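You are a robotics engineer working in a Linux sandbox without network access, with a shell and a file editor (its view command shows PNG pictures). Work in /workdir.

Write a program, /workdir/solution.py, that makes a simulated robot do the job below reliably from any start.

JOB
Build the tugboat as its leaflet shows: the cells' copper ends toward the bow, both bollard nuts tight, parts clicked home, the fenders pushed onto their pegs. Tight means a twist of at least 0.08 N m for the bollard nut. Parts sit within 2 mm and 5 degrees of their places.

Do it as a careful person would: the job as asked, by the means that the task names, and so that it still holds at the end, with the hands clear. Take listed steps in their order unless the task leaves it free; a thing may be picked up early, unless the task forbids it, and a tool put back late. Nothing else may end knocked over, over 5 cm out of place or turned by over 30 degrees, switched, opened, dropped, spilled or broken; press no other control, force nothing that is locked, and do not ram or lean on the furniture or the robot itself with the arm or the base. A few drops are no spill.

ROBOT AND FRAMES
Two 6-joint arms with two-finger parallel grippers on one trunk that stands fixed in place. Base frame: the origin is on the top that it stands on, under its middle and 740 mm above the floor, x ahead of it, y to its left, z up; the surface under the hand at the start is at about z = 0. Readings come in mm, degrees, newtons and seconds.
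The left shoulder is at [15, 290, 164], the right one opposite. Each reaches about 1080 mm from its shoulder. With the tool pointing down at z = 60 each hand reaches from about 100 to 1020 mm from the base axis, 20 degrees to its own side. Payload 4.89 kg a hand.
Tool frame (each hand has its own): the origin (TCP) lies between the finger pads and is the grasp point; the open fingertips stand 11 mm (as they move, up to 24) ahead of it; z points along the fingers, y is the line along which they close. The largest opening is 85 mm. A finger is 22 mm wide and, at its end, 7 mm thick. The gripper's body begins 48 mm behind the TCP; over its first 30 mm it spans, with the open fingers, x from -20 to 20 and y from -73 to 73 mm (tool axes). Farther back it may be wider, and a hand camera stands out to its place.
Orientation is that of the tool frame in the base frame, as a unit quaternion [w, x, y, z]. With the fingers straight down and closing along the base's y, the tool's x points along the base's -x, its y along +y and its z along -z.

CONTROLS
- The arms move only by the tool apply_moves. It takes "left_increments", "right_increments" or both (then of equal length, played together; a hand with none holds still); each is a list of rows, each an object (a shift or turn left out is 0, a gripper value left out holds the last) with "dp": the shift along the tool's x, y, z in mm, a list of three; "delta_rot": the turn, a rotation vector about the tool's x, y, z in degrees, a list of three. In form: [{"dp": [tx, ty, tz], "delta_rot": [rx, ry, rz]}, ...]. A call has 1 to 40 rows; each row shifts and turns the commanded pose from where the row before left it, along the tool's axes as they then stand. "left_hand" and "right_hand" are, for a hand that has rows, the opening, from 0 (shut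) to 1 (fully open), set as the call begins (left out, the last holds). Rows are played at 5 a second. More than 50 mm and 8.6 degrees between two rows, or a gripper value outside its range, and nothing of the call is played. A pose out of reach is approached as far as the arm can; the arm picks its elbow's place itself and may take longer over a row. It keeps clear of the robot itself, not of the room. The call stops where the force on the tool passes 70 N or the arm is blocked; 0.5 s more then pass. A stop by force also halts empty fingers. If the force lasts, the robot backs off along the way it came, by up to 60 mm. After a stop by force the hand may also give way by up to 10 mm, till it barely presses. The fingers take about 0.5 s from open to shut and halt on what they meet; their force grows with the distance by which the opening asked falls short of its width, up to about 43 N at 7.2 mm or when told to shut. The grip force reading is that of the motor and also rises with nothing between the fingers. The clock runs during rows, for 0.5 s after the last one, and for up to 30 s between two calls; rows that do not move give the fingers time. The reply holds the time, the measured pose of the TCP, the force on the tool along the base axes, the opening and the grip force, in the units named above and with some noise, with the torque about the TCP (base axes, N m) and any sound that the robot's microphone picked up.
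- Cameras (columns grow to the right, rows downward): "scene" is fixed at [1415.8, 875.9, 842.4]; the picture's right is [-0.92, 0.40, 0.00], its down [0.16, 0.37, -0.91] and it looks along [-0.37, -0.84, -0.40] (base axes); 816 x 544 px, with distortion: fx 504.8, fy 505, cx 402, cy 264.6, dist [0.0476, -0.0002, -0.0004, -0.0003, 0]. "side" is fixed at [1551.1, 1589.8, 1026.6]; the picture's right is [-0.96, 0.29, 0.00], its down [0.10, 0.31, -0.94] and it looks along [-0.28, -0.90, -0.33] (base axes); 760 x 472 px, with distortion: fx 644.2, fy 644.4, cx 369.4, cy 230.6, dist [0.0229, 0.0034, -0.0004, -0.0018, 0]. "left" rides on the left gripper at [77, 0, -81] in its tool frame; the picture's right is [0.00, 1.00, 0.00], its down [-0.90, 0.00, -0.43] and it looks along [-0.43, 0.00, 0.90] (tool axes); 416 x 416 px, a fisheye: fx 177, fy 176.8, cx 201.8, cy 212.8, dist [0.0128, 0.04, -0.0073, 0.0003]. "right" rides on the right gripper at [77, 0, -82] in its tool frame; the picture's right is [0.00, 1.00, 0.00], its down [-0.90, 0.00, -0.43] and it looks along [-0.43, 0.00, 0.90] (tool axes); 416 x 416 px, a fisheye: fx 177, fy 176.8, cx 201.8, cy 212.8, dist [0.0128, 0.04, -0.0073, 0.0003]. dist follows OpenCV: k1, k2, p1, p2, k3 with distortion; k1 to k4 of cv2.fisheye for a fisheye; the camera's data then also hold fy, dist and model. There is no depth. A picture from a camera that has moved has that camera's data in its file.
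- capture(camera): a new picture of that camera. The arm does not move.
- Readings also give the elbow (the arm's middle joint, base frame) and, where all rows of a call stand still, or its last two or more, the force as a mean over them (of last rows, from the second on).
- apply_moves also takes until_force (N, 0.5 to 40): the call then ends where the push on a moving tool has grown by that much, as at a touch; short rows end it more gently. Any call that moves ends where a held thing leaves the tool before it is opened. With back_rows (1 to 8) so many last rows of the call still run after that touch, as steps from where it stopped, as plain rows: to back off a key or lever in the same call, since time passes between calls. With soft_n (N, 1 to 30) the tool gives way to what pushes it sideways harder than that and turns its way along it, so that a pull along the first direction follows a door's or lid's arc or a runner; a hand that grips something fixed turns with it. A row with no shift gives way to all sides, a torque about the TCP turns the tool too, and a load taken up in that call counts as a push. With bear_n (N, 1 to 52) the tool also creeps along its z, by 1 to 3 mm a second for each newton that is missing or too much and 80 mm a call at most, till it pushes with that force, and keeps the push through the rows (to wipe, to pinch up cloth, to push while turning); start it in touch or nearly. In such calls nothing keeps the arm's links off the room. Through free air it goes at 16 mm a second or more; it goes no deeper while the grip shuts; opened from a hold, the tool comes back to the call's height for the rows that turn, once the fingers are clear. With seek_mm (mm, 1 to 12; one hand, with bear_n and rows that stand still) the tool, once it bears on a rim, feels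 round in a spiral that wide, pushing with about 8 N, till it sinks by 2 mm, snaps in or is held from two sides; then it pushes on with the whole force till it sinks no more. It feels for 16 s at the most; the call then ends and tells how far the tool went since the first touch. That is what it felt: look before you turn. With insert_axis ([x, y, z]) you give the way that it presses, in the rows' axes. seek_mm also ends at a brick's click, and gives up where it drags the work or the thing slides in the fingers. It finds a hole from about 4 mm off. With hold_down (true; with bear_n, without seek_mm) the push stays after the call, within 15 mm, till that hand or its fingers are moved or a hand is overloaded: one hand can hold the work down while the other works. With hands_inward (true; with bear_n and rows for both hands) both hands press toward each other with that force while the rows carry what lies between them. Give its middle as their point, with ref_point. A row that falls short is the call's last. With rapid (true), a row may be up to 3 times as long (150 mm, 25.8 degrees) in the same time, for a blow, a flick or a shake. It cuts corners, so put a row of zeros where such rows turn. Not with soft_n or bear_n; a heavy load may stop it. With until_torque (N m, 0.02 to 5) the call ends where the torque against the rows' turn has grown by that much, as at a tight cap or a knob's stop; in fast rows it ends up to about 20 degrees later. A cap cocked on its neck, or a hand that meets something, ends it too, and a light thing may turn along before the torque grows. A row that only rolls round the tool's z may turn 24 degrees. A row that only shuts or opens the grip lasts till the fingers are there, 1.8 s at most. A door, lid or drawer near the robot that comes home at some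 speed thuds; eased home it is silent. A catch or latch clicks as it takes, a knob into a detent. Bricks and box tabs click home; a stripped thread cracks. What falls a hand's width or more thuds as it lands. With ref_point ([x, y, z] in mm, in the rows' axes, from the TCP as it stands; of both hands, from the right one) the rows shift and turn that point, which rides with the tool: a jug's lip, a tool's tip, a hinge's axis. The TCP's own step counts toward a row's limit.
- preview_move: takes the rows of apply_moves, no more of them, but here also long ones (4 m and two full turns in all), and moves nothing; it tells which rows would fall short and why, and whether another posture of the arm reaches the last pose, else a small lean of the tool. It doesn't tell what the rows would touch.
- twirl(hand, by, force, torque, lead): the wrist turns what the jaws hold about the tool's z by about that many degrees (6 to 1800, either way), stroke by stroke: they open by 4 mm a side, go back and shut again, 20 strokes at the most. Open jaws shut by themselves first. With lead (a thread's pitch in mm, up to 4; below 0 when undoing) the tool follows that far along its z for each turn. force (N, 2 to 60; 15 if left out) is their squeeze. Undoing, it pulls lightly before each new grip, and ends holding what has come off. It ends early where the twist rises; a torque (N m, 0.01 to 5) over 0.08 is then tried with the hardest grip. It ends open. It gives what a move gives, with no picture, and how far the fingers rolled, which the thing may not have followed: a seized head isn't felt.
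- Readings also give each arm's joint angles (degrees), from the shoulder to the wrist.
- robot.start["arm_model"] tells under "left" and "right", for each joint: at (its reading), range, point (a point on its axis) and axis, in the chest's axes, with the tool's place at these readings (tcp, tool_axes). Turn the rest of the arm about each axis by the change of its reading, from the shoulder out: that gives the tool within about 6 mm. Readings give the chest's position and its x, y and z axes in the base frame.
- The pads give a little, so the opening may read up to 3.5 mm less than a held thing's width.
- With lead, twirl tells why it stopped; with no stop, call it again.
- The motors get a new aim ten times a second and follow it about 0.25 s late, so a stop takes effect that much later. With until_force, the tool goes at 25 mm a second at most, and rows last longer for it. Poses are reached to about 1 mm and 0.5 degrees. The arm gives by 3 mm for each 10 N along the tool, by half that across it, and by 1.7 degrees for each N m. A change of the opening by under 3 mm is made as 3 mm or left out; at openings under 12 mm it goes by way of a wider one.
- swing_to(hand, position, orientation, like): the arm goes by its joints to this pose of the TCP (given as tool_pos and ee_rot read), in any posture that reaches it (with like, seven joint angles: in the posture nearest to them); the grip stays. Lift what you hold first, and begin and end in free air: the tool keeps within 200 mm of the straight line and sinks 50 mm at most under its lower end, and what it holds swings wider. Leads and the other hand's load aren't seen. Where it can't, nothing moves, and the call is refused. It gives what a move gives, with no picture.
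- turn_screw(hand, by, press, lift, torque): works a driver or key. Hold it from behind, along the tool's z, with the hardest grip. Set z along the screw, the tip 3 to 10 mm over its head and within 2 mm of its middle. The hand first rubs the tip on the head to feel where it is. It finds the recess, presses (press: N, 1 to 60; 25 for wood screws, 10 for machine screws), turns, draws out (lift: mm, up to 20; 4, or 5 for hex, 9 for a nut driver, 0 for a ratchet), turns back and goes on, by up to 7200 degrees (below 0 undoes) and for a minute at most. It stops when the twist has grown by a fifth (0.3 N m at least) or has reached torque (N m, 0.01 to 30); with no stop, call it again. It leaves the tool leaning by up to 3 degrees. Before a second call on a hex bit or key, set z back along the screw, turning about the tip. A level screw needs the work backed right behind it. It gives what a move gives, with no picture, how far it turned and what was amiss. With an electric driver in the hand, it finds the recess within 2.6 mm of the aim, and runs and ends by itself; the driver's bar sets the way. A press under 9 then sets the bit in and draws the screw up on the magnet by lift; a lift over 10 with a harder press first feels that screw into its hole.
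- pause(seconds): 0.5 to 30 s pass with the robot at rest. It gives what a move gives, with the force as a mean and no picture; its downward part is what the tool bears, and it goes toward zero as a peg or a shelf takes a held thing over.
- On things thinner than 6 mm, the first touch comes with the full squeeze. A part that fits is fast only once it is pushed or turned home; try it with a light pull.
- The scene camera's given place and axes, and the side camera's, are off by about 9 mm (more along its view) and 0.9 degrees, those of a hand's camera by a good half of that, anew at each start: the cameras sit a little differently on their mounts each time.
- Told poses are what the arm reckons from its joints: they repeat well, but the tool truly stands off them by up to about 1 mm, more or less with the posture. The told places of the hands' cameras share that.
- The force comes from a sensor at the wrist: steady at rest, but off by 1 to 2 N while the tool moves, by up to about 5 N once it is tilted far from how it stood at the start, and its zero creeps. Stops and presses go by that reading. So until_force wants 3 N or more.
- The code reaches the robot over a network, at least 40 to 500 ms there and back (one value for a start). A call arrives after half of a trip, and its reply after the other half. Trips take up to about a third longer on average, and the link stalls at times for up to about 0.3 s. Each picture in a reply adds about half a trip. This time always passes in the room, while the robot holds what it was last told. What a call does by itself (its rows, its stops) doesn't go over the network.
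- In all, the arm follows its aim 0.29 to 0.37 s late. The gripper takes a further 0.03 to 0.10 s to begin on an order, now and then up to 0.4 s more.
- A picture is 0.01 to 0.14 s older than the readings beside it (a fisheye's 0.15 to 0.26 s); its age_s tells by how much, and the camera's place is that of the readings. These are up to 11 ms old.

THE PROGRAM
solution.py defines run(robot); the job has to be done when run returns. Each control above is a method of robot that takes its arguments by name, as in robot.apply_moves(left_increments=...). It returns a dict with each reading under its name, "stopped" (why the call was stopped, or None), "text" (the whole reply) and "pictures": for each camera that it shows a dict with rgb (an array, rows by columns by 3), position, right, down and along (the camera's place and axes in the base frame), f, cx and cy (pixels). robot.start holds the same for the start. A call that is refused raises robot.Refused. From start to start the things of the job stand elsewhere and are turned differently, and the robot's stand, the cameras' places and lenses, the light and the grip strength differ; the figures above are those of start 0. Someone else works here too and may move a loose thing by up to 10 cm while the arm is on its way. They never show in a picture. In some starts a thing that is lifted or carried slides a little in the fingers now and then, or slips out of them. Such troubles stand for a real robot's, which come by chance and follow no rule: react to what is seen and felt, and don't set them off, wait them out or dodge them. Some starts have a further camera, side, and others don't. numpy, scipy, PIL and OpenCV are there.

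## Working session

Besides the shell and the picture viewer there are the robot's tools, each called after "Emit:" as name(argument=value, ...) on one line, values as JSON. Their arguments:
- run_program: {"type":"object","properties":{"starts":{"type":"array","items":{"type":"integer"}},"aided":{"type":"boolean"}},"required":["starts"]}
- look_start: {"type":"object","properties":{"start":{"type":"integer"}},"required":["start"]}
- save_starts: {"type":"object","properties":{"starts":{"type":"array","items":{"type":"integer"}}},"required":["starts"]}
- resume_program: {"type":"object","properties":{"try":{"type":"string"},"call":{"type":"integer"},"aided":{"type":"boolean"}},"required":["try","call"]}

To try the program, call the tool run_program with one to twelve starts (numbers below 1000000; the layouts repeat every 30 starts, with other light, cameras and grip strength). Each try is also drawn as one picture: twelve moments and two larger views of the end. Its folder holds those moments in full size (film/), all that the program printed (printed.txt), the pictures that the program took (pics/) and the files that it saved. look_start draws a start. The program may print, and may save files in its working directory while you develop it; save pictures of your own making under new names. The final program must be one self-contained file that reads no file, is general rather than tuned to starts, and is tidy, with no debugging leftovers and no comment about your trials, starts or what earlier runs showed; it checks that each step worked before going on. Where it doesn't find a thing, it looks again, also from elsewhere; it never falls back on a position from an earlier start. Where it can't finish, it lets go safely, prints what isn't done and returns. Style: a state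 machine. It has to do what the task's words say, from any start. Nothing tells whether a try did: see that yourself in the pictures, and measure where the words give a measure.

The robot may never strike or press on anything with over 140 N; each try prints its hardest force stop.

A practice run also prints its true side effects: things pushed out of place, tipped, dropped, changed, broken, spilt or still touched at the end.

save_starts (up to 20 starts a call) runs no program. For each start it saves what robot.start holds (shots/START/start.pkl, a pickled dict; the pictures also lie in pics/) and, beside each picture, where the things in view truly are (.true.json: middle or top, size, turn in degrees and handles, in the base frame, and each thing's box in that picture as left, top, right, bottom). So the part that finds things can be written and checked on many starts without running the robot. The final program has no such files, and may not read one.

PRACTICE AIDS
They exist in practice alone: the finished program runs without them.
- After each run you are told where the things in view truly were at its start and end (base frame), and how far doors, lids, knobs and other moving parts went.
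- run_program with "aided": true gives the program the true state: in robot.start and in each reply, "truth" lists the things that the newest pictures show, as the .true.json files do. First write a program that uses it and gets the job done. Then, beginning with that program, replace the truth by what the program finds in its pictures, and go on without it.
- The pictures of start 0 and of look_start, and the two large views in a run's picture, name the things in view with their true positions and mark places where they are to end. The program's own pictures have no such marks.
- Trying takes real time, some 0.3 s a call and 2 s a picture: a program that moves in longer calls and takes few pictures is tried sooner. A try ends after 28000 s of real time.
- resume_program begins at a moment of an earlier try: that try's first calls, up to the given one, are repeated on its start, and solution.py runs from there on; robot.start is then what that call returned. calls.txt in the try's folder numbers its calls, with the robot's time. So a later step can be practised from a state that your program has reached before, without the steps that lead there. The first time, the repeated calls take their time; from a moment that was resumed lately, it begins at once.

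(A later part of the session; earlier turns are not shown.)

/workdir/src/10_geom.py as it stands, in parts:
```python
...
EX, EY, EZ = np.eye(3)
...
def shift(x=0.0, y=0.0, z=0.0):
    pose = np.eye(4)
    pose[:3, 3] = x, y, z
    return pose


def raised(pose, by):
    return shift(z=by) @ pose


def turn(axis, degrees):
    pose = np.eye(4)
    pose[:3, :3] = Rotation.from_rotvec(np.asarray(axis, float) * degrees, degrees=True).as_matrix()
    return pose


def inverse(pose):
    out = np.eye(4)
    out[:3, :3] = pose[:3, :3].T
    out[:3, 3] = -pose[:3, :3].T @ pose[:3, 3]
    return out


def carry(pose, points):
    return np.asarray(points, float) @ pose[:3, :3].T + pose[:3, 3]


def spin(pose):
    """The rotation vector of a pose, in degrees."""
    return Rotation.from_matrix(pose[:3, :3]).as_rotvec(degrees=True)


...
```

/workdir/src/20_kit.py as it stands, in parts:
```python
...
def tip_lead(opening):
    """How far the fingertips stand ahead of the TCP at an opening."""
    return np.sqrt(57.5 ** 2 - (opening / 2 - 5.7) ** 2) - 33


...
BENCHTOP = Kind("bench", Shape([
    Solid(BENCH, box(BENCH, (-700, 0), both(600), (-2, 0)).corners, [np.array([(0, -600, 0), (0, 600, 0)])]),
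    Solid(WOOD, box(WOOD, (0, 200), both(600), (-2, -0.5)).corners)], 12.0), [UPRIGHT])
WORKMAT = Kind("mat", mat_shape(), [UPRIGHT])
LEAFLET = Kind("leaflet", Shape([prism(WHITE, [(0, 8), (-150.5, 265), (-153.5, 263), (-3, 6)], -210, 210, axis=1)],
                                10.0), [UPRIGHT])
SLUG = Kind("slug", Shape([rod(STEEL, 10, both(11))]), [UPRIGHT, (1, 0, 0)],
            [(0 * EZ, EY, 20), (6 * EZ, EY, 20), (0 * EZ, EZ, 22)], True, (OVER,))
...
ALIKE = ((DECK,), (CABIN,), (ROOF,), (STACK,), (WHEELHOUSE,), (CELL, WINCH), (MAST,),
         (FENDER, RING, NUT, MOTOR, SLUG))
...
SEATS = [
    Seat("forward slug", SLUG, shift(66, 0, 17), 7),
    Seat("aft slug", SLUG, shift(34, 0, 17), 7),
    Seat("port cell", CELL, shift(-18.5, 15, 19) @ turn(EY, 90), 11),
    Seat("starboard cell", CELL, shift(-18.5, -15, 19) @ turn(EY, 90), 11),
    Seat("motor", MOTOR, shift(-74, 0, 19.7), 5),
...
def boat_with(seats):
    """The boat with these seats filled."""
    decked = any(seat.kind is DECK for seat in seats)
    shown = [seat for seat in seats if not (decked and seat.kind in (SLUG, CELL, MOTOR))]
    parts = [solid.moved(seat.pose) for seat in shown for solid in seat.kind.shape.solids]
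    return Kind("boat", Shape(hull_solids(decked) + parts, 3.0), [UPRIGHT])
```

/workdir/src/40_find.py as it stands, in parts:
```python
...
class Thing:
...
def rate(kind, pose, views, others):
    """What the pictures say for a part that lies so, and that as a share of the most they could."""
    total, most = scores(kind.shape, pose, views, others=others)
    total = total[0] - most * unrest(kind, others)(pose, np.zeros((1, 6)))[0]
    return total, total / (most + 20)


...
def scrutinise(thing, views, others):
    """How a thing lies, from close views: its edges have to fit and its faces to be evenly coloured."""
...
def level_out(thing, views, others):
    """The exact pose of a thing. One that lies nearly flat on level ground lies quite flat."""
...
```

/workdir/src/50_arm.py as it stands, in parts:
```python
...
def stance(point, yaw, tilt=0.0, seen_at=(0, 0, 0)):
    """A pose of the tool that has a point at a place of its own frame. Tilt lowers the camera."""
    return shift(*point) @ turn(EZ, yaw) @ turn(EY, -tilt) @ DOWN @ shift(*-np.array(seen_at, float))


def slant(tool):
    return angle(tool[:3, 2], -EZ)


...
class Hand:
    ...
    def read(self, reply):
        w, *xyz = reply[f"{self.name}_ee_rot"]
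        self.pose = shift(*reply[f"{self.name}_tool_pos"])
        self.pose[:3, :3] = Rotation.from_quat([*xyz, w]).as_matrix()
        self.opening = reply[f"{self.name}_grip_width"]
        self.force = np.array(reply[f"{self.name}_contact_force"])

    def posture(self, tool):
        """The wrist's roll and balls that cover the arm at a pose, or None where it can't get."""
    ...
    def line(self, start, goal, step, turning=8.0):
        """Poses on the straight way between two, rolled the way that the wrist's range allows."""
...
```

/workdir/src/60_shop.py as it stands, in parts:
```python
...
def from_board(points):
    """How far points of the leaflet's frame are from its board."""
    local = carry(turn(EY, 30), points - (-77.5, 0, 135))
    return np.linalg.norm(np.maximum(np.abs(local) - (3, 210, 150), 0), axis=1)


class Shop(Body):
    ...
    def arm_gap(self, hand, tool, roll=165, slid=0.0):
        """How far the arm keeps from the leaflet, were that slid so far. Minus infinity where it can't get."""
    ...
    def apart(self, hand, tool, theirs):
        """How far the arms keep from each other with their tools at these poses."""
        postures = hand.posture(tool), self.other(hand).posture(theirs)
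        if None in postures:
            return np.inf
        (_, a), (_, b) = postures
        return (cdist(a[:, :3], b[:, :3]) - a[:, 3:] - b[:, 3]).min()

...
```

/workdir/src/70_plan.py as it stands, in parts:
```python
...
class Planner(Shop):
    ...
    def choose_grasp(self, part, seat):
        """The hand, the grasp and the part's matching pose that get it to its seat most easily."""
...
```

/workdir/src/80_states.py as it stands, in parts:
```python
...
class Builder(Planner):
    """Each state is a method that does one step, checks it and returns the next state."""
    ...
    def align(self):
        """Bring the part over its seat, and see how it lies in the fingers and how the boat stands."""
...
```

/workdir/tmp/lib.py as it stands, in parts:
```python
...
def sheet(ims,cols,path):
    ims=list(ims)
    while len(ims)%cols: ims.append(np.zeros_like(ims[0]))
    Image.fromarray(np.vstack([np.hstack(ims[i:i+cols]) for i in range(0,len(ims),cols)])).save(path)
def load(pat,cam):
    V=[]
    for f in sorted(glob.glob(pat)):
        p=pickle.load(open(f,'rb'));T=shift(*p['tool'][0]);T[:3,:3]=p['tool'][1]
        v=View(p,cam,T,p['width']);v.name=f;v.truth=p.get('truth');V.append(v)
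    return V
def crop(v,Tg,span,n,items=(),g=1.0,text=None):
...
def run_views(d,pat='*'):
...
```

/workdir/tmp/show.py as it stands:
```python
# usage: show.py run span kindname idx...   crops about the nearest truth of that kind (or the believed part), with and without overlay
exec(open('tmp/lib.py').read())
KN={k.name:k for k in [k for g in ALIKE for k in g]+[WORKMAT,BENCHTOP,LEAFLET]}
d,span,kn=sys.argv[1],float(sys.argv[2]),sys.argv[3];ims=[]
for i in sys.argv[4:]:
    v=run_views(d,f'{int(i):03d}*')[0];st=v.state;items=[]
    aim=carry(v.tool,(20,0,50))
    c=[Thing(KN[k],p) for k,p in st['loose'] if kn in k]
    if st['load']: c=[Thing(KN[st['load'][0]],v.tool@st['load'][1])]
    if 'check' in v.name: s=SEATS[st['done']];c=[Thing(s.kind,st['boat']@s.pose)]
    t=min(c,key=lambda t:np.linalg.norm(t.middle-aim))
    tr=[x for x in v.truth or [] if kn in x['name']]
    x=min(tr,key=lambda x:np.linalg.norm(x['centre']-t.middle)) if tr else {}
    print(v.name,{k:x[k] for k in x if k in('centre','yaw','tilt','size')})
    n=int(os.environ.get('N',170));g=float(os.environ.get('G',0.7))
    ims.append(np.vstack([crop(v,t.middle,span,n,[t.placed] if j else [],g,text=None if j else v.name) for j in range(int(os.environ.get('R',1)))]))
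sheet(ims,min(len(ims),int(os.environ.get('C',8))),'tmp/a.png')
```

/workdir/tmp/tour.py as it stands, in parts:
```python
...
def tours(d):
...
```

```bash
cd /workdir && export OMP_NUM_THREADS=1 OPENBLAS_NUM_THREADS=1; cat >> tmp/lib.py <<'E'
KN={k.name:k for k in [k for g in ALIKE for k in g]+[WORKMAT,BENCHTOP,LEAFLET]}
class R: start=pickle.load(open('/workdir/shots/0/start.pkl','rb'))
def builder(st):
    if isinstance(st,str): st=pickle.load(open(st,'rb'))
    p=Builder(R);p.done=st['done'];p.boat=Thing(boat_with(SEATS[:st['done']]),st['boat']);p.fixtures={KN[k]:Thing(KN[k],x) for k,x in st['fix'].items()};p.loose=[Thing(KN[k],x) for k,x in st['loose']];p.fitted=st.get('fitted');return p
def which(p,h,T):
    po=h.posture(T)
    if po is None: return 'no posture'
    b=po[1];g=from_board(carry(inverse(p.fixtures[LEAFLET].pose),b[:,:3]))-b[:,3];k=g.argmin()
    return f'roll {po[0]:.0f} gap {g[k]:.0f} ball {k} {b[k].round()} armgap {p.arm_gap(h,T,174):.0f}'
E
cat > tmp/t1.py <<'E'
exec(open('tmp/lib.py').read())
p=builder('runs/014_start13/c0199_1.st');print(p.fixtures[LEAFLET].pose[:3,3],spin(p.fixtures[LEAFLET].pose))
part=[t for t in p.loose if t.kind is SLUG][0]
V=run_views('014_start13','06[0-2]*')
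for v in V: print(v.name,v.tool[:3,3],slant(v.tool),which(p,p.right,v.tool))
print('seat',[which(p,h,stance(p.boat.pose[:3,3]+(0,34,40),90*-h.side)) for h in p.hands])
for h in p.hands: print(h.name,which(p,h,stance(part.middle+20*EZ,0)))
h,g,pose=p.choose_grasp(part,SEATS[1]);T=pose@g.tool;print(h.name,T[:3,3],slant(T),which(p,h,T))
for hh in p.hands:
  for x,y,z in ((480, 500, 300), (500, 440, 380), (520, 390, 460), (540, 350, 520), (520, 310, 540)): print(hh.name,which(p,hh,stance((x,hh.side*y,z),0)))
home=stance((480,-500,300),0)
for t in p.left.line(stance((480,500,300),0),raised(T,300-T[2,3]),60): print(t[:3,3].round(),which(p,p.left,t),p.apart(p.left,t,home).round())
E
python tmp/t1.py
```

```text
[303.21 -22.14   0.  ] [ 0.    0.   -5.72]
v060_r_examine [ 583.3 -166.1   60.4] 22.113023904005292 roll -102 gap 19 ball 9 [  74. -266.  297.   63.] armgap 19
v061_r_examine [ 589.3 -176.7   61.4] 0.2291826978849402 roll -11 gap 15 ball 8 [  81. -275.  279.   63.] armgap 15
v062_r_examine [ 583.5 -187.8   60.8] 22.265992266231567 roll 78 gap 11 ball 8 [ 100. -281.  282.   63.] armgap 11
seat ['roll -59 gap 91 ball 10 [ 45. 268. 326.  63.] armgap 91', 'roll 55 gap 50 ball 10 [  43. -263.  321.   63.] armgap 50']
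left roll 39 gap 15 ball 13 [121. 193. 326.  63.] armgap 15
right roll -11 gap 12 ball 8 [  83. -274.  278.   63.] armgap 12
left [ 584.71 -176.66   43.34] 0.0029225153296062413 roll -95 gap 16 ball 12 [106. 205. 310.  63.] armgap 16
left roll -29 gap 43 ball 7 [110. 290. 262.  63.] armgap 43
left roll -20 gap 50 ball 7 [ 92. 285. 263.  63.] armgap 50
left roll -13 gap 55 ball 7 [ 84. 284. 264.  63.] armgap 55
left roll -8 gap 57 ball 7 [ 82. 284. 264.  63.] armgap 57
left roll -3 gap 65 ball 7 [ 70. 282. 264.  63.] armgap 65
right roll 29 gap 9 ball 2 [ 137. -282.  164.   66.] armgap 9
right roll 20 gap 14 ball 2 [ 115. -272.  164.   66.] armgap 14
right roll 13 gap 18 ball 7 [  84. -284.  264.   63.] armgap 18
right roll 8 gap 19 ball 7 [  82. -284.  264.   63.] armgap 19
right roll 3 gap 25 ball 7 [  70. -282.  264.   63.] armgap 25
[486. 460. 300.] roll -32 gap 47 ball 7 [ 97. 286. 262.  63.] armgap 47 386.0
[492. 420. 300.] roll -34 gap 54 ball 7 [ 85. 283. 262.  63.] armgap 54 390.0
[498. 381. 300.] roll -36 gap 61 ball 7 [ 74. 282. 263.  63.] armgap 61 396.0
[505. 341. 300.] roll -39 gap 69 ball 6 [ 67. 282. 238.  63.] armgap 69 402.0
[511. 301. 300.] roll -41 gap 77 ball 7 [ 55. 282. 263.  63.] armgap 77 407.0
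[517. 261. 300.] roll -44 gap 84 ball 7 [ 47. 282. 264.  63.] armgap 84 409.0
[523. 221. 300.] roll -47 gap 90 ball 7 [ 41. 283. 264.  63.] armgap 90 409.0
[529. 182. 300.] roll -51 gap 94 ball 7 [ 35. 284. 264.  63.] armgap 94 406.0
[535. 142. 300.] roll -55 gap 97 ball 8 [ 34. 284. 288.  63.] armgap 97 400.0
[542. 102. 300.] roll -59 gap 98 ball 8 [ 33. 283. 287.  63.] armgap 98 392.0
[548.  62. 300.] roll -63 gap 97 ball 9 [ 37. 279. 310.  63.] armgap 97 381.0
[554.  22. 300.] roll -68 gap 94 ball 9 [ 39. 276. 307.  63.] armgap 94 368.0
[560. -17. 300.] roll -73 gap 88 ball 10 [ 49. 268. 326.  63.] armgap 88 348.0
[566. -57. 300.] roll -78 gap 80 ball 10 [ 53. 261. 320.  63.] armgap 80 310.0
[572. -97. 300.] roll -83 gap 68 ball 11 [ 68. 246. 334.  63.] armgap 68 274.0
[ 579. -137.  300.] roll -89 gap 54 ball 11 [ 75. 236. 322.  63.] armgap 54 238.0Traceback (most recent call last):
  File "/workdir/tmp/t1.py", line 12, in <module>
    for t in p.left.line(stance((480,500,300),0),raised(T,300-T[2,3]),60): print(t[:3,3].round(),which(p,p.left,t),p.apart(p.left,t,home).round())
                                                                                                                   ^^^^^^^^^^^^^^^^^^^^^^^^^^^^
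AttributeError: 'float' object has no attribute 'round'
```

```bash
cd /workdir && export OMP_NUM_THREADS=1 OPENBLAS_NUM_THREADS=1; cat > tmp/t2.py <<'E'
exec(open('tmp/lib.py').read())
import glob
for d in sorted(glob.glob('runs/01[234]_*')):
    f=sorted(glob.glob(d+'/c*.st'))
    if f:
        st=pickle.load(open(f[0],'rb'));L=st['fix']['leaflet'];print(d[5:],L[:2,3].round(),round(spin(L)[2]),st['boat'][:2,3].round(),end=' | ')
print()
p=builder('runs/014_start13/c0199_1.st');res=[]
for lean,tilt,h,flip in itertools.product((20,35,50,65,80,95),(-10,0,10),(70,130,190),(0,)):
    worst=[]
    for hand in p.hands:
        w=(99,0)
        for x,y,yaw in itertools.product((305,335),(-135,-70,10),(-5,5)):
            L=shift(x,y)@turn(EZ,yaw);p.fixtures[LEAFLET].pose=L
            tool=shift(-72-(h-130)*0.585,hand.side*210,h)@turn(EY,lean)@stance((0,0,0),-90*hand.side,tilt,(-11,0,tip_lead(0)-18))
            for T in (tool,shift(y=18*hand.side)@tool@shift(z=-50)):
                po=hand.posture(L@T)
                if po is None or abs(po[0])>170: g=np.array([-99]);k=0
                else: g=(from_board(carry(inverse(L),po[1][:,:3]))-po[1][:,3])[:-8];g=np.minimum(g,po[1][:-8,2]-po[1][:-8,3]-60);k=g.argmin()
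                if g[k]<w[0]: w=(round(g[k]),k,x,y,yaw)
        worst.append(w)
    res.append((min(w[0] for w in worst),lean,tilt,h,worst))
for r in sorted(res,reverse=True)[:16]: print(r)
E
python tmp/t2.py | sed 's/np.int64//g'
```

```text
012_start0 [309. -88.] -3 [ 459. -110.] | 012_start13 [318. -94.] -3 [459. -10.] | 012_start5 [320. -50.] 0 [458. -10.] | 012_start6 [ 334. -101.] 4 [ 458. -109.] | 014_start13 [319. -94.] -3 [459. -10.] | 014_start26 [327. -27.] -4 [458. -59.] | 014_start5 [320. -51.] 0 [458. -10.] | 014_start6 [ 334. -101.] 4 [ 458. -109.] | 
(32, 35, -10, 190, [(38, (0), 335, 10, 5), (32, (2), 305, -135, -5)])
(29, 20, -10, 70, [(38, (0), 335, 10, 5), (29, (6), 305, -135, -5)])
(24, 35, -10, 130, [(38, (0), 335, 10, 5), (24, (6), 305, -135, -5)])
(18, 50, -10, 190, [(38, (0), 335, 10, 5), (18, (6), 305, -135, -5)])
(10, 35, -10, 70, [(38, (0), 335, 10, 5), (10, (7), 305, -135, -5)])
(6, 35, 0, 190, [(38, (0), 335, 10, 5), (6, (2), 305, -135, -5)])
(6, 20, 0, 70, [(38, (0), 335, 10, 5), (6, (2), 305, -135, -5)])
(5, 35, 0, 130, [(38, (0), 335, 10, 5), (5, (6), 305, -135, -5)])
(4, 50, -10, 130, [(38, (0), 335, 10, 5), (4, (7), 305, -135, -5)])
(0, 50, 0, 190, [(38, (0), 335, 10, 5), (0, (6), 305, -135, -5)])
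(-1, 65, -10, 190, [(38, (0), 335, 10, 5), (-1, (7), 305, -135, -5)])
(-7, 35, 0, 70, [(38, (0), 335, 10, 5), (-7, (7), 305, -135, -5)])
(-12, 50, 0, 130, [(38, (0), 335, 10, 5), (-12, (7), 305, -135, -5)])
(-13, 50, -10, 70, [(38, (0), 335, 10, 5), (-13, (7), 305, -135, -5)])
(-15, 35, 10, 130, [(38, (0), 335, 10, 5), (-15, (7), 305, -135, -5)])
(-18, 65, 0, 190, [(38, (0), 335, 10, 5), (-18, (7), 305, -135, -5)])
```

```bash
cd /workdir && export OMP_NUM_THREADS=1 OPENBLAS_NUM_THREADS=1; R=2 N=200 python tmp/show.py 014_start6 55 motor 82 83 84 89 90 91
```

```text
v082_r_examine {'centre': [693.0, -282.0, 10.0], 'size': [36.0, 20.0, 16.0], 'yaw': -168.0, 'tilt': 25}
v083_r_examine {'centre': [693.0, -282.0, 10.0], 'size': [36.0, 20.0, 16.0], 'yaw': -168.0, 'tilt': 25}
v084_r_examine {'centre': [693.0, -282.0, 10.0], 'size': [36.0, 20.0, 16.0], 'yaw': -168.0, 'tilt': 25}
v089_r_examine {'centre': [695.0, -283.0, 10.0], 'size': [36.0, 20.0, 16.0], 'yaw': -173.0, 'tilt': 25}
v090_r_examine {'centre': [695.0, -283.0, 10.0], 'size': [36.0, 20.0, 16.0], 'yaw': -173.0, 'tilt': 25}
v091_r_examine {'centre': [695.0, -283.0, 10.0], 'size': [36.0, 20.0, 16.0], 'yaw': -173.0, 'tilt': 25}
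```

View /workdir/tmp/a.png

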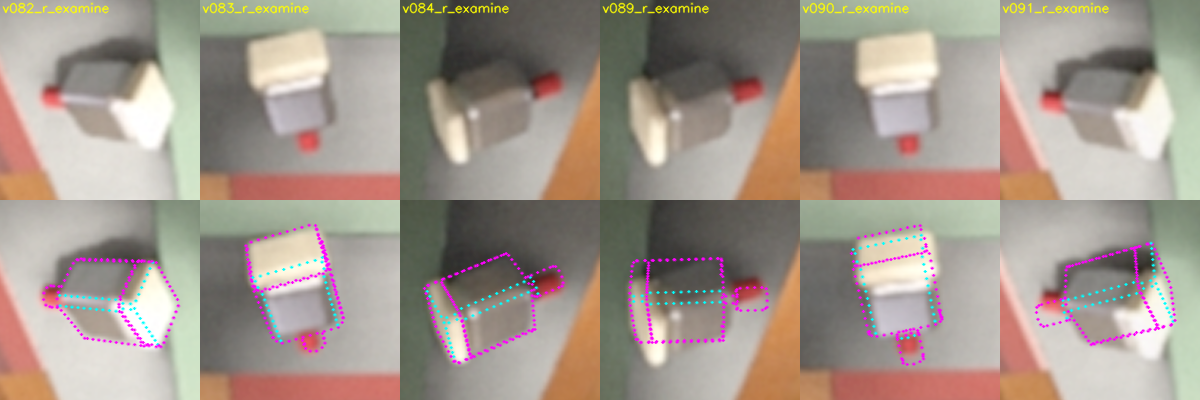

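```bash
cd /workdir && export OMP_NUM_THREADS=1 OPENBLAS_NUM_THREADS=1; cat > tmp/t3.py <<'E'
exec(open('tmp/tour.py').read().split("if __name__")[0])
kn,span=sys.argv[1],float(sys.argv[2]);ims=[];ims2=[]
for d in sys.argv[3:]:
    for d,g,me,t,oth in tours('013_start'+d):
        if me.kind.name==kn:
            me.pose=scrutinise(me,g,oth);me.pose=level_out(me,g,oth);print(d,rate(me.kind,me.pose,g,oth))
            for v in g: ims.append(np.vstack([crop(v,me.middle,span,200,[me.placed] if j else [],0.8) for j in range(2)]))
            break
sheet(ims,6,'tmp/a.png')
E
python tmp/t3.py motor 50 0 17 21 26; cp tmp/a.png tmp/b.png;  python tmp/t3.py wheelhouse 75 0 15 21 26
```

```text
013_start0 (np.float64(601.6548497590506), np.float64(0.5374538082988378))
013_start17 (np.float64(471.96032773799357), np.float64(0.47150629966105667))
013_start21 (np.float64(643.1682878441063), np.float64(0.5368719215814862))
013_start26 (np.float64(399.31025607794413), np.float64(0.36938762024207067))
013_start0 (np.float64(1449.9259482639213), np.float64(0.8036187192723727))
013_start15 (np.float64(1692.907135951528), np.float64(0.820348825852772))
013_start21 (np.float64(1457.399625849357), np.float64(0.7923717692808931))
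013_start26 (np.float64(1476.4015727174633), np.float64(0.7869770281212267))
```

View /workdir/tmp/b.png

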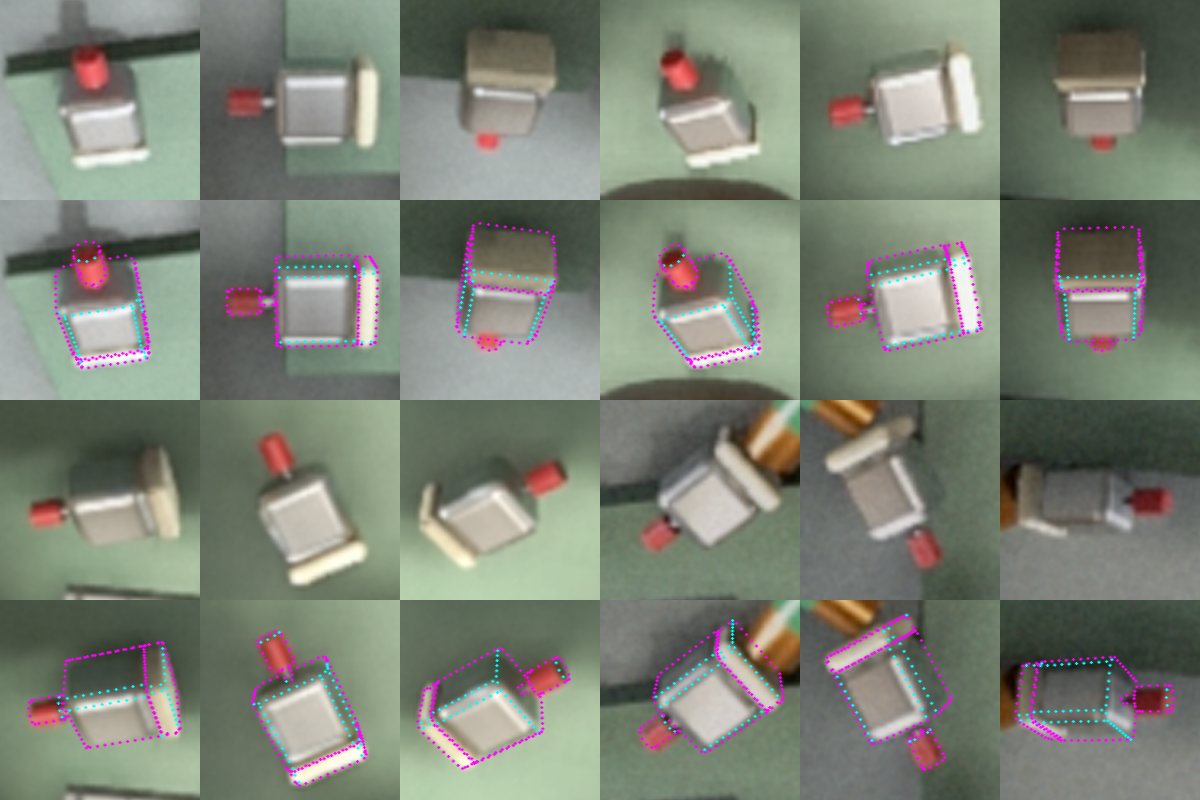

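View /workdir/tmp/a.png

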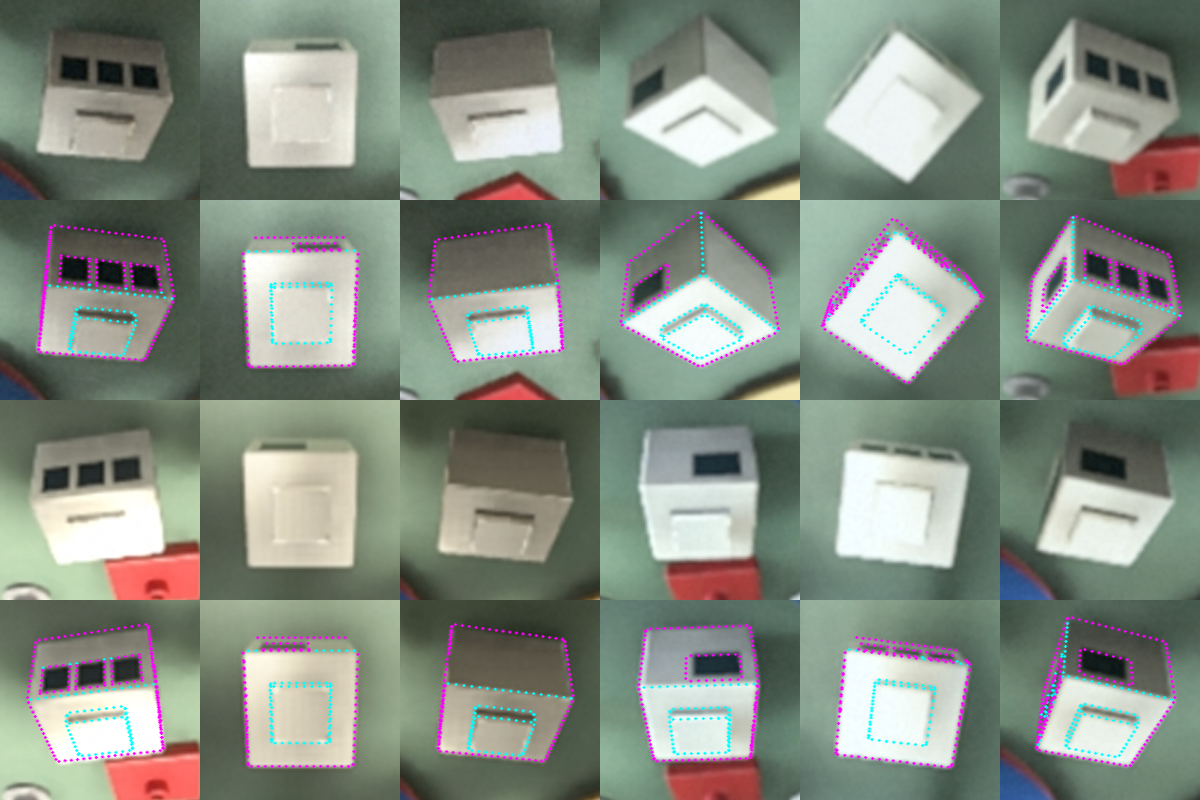

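```bash
cd /workdir && export OMP_NUM_THREADS=1 OPENBLAS_NUM_THREADS=1; R=2 N=200 G=1.3 python tmp/show.py 014_start26 90 wheelhouse 148 153 168 169 170 171; cp tmp/a.png tmp/b.png; R=2 N=200 G=0.6 python tmp/show.py 014_start26 45 ring 172 173 174; cp tmp/a.png tmp/c.png; python tmp/t3.py fender 45 0 ; python -c "
from PIL import Image; import numpy as np
a,b,c=[np.array(Image.open(f'/workdir/tmp/{x}.png')) for x in 'abc']
Image.fromarray(np.vstack([b,np.hstack([c,a[:,:600]])])).save('/workdir/tmp/a.png')"
```

```text
v148_l_align {'centre': [461.0, -19.0, 159.0], 'size': [38.0, 42.0, 34.0], 'yaw': 93.0, 'tilt': 0}
v153_l_align {'centre': [461.0, -19.0, 161.0], 'size': [38.0, 42.0, 34.0], 'yaw': 93.0, 'tilt': 0}
v168_l_align {'centre': [459.0, -19.0, 161.0], 'size': [38.0, 42.0, 34.0], 'yaw': 93.0, 'tilt': 0}
v169_l_align {'centre': [461.0, -18.0, 116.0], 'size': [38.0, 42.0, 34.0], 'yaw': 93.0, 'tilt': 0}
v170_l_check {'centre': [466.0, -16.0, 102.0], 'size': [38.0, 42.0, 34.0], 'yaw': 93.0, 'tilt': 0}
v171_l_check {'centre': [466.0, -16.0, 102.0], 'size': [38.0, 42.0, 34.0], 'yaw': 93.0, 'tilt': 0}
v172_l_examine {}
v173_l_examine {}
v174_l_examine {}
013_start0 (np.float64(602.9230219398175), np.float64(0.8164681753186704))
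```

View /workdir/tmp/a.png

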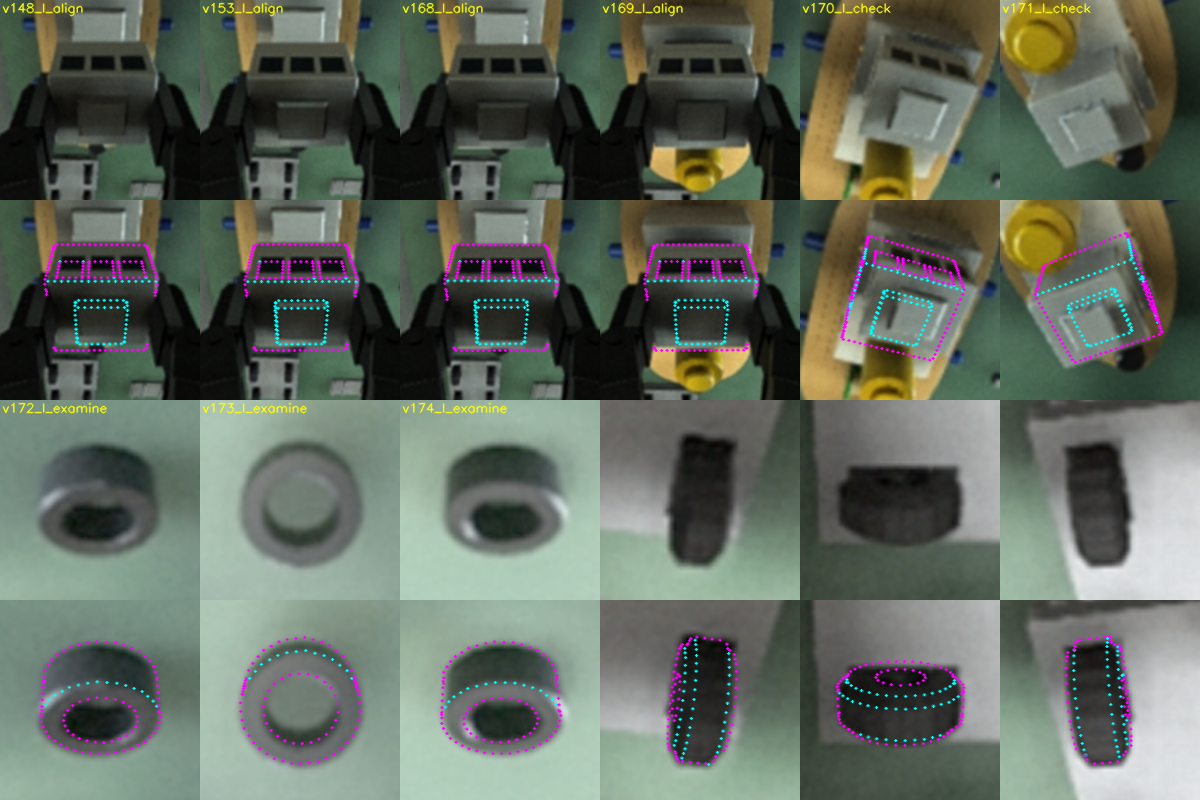

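```bash
cd /workdir && export OMP_NUM_THREADS=1 OPENBLAS_NUM_THREADS=1; cat > tmp/t4.py <<'E'
exec(open('tmp/lib.py').read())
for d in sorted(glob.glob('runs/01[124]_*')):
    d=d[5:];first=None;out=[]
    for f in sorted(glob.glob(f'runs/{d}/v*align.pkl')):
        p=pickle.load(open(f,'rb'));st=p['state']
        if not st['load'] or not p['truth']: continue
        T=shift(*p['tool'][0]);T[:3,:3]=p['tool'][1];t=Thing(KN[st['load'][0]],T@st['load'][1])
        c=[x for x in p['truth'] if x['name'].endswith(t.kind.name)]
        if not c: continue
        x=min(c,key=lambda x:np.linalg.norm(x['centre']-t.middle));e=(x['centre']-t.middle)@T[:3,:3]
        if np.abs(e).max()>1.9: out.append(f"{os.path.basename(f)[:4]} {t.kind.name} {e.round(1)} tilt {x['tilt']}")
    print(d,out)
E
python tmp/t4.py; grep -c Slipped runs/01*/trace.txt | grep -v ":0"
```

```text
011_start0 ['v051 slug [ 1.2 -0.4 -2.1] tilt 4']
011_start13 ['v098 deck [-2.5 -0.3 -0.7] tilt 1']
011_start5 []
012_start0 []
012_start13 ['v110 deck [-2.4  0.2 -1.3] tilt 0', 'v111 deck [-2.7  0.1 -1. ] tilt 0', 'v141 nut [ 0.2 -0.2 -1.9] tilt 2']
012_start5 []
012_start6 []
014_start13 []
014_start26 ['v105 nut [ 0.6 -0.2 -1.9] tilt 0', 'v148 wheelhouse [0.3 0.1 2.1] tilt 0']
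014_start5 []
014_start6 []
runs/011_start0/trace.txt:1
```

```bash
cd /workdir && for s in 5 6 13 26; do echo "start $s"; grep "^==" runs/014_start$s/trace.txt | awk '{print $(NF-1), $NF}' | while read c t; do f=$(ls runs/014_start$s/c$(printf %04d $c)_*.st | head -1); echo -n "$t@$(date -r $f +%H:%M) "; done | cut -c1-400; echo; done; date -r runs/014_start26/film.png; date -r runs/014_start26/trace.txt;  date -r runs/014_start5/film.png
```

```text
start 5
t138@18:59 t213@19:00 t314@19:02 t401@19:03 t458@19:04 t554@19:06 t632@19:07 t713@19:09 t716@19:09 t719@19:09 t719@19:09 t719@19:09 t719@19:09 t719@19:09 t719@19:09 

start 6
t149@19:00 t262@19:02 t362@19:04 t392@19:04 t498@19:06 t560@19:07 

start 13
t147@19:00 t230@19:01 t348@19:03 t369@19:03 t389@19:04 t410@19:04 t410@19:04 t410@19:04 t410@19:04 t410@19:04 t410@19:04 t410@19:04 t410@19:04 t410@19:04 t410@19:04 t410@19:04 t410@19:04 t410@19:04 

start 26
t164@19:00 t297@19:02 t385@19:04 t412@19:04 t480@19:05 t548@19:06 t616@19:08 t700@19:09 t943@19:21 t1181@19:38 t1343@19:42 t1418@19:43 t1552@19:46 t1836@19:52 t1848@19:52 t1906@19:53 t1928@19:53 t1983@19:54 t2006@19:54 t2062@19:55 t2084@19:55 t2139@19:56 t2162@19:57 t2220@19:57 t2243@19:58 t2296@19:59 t2318@19:59 t2376@20:00 t2400@20:00 

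Thu Jan  1 00:00:00 UTC 1970
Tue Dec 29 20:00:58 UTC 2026
Thu Jan  1 00:00:00 UTC 1970
```

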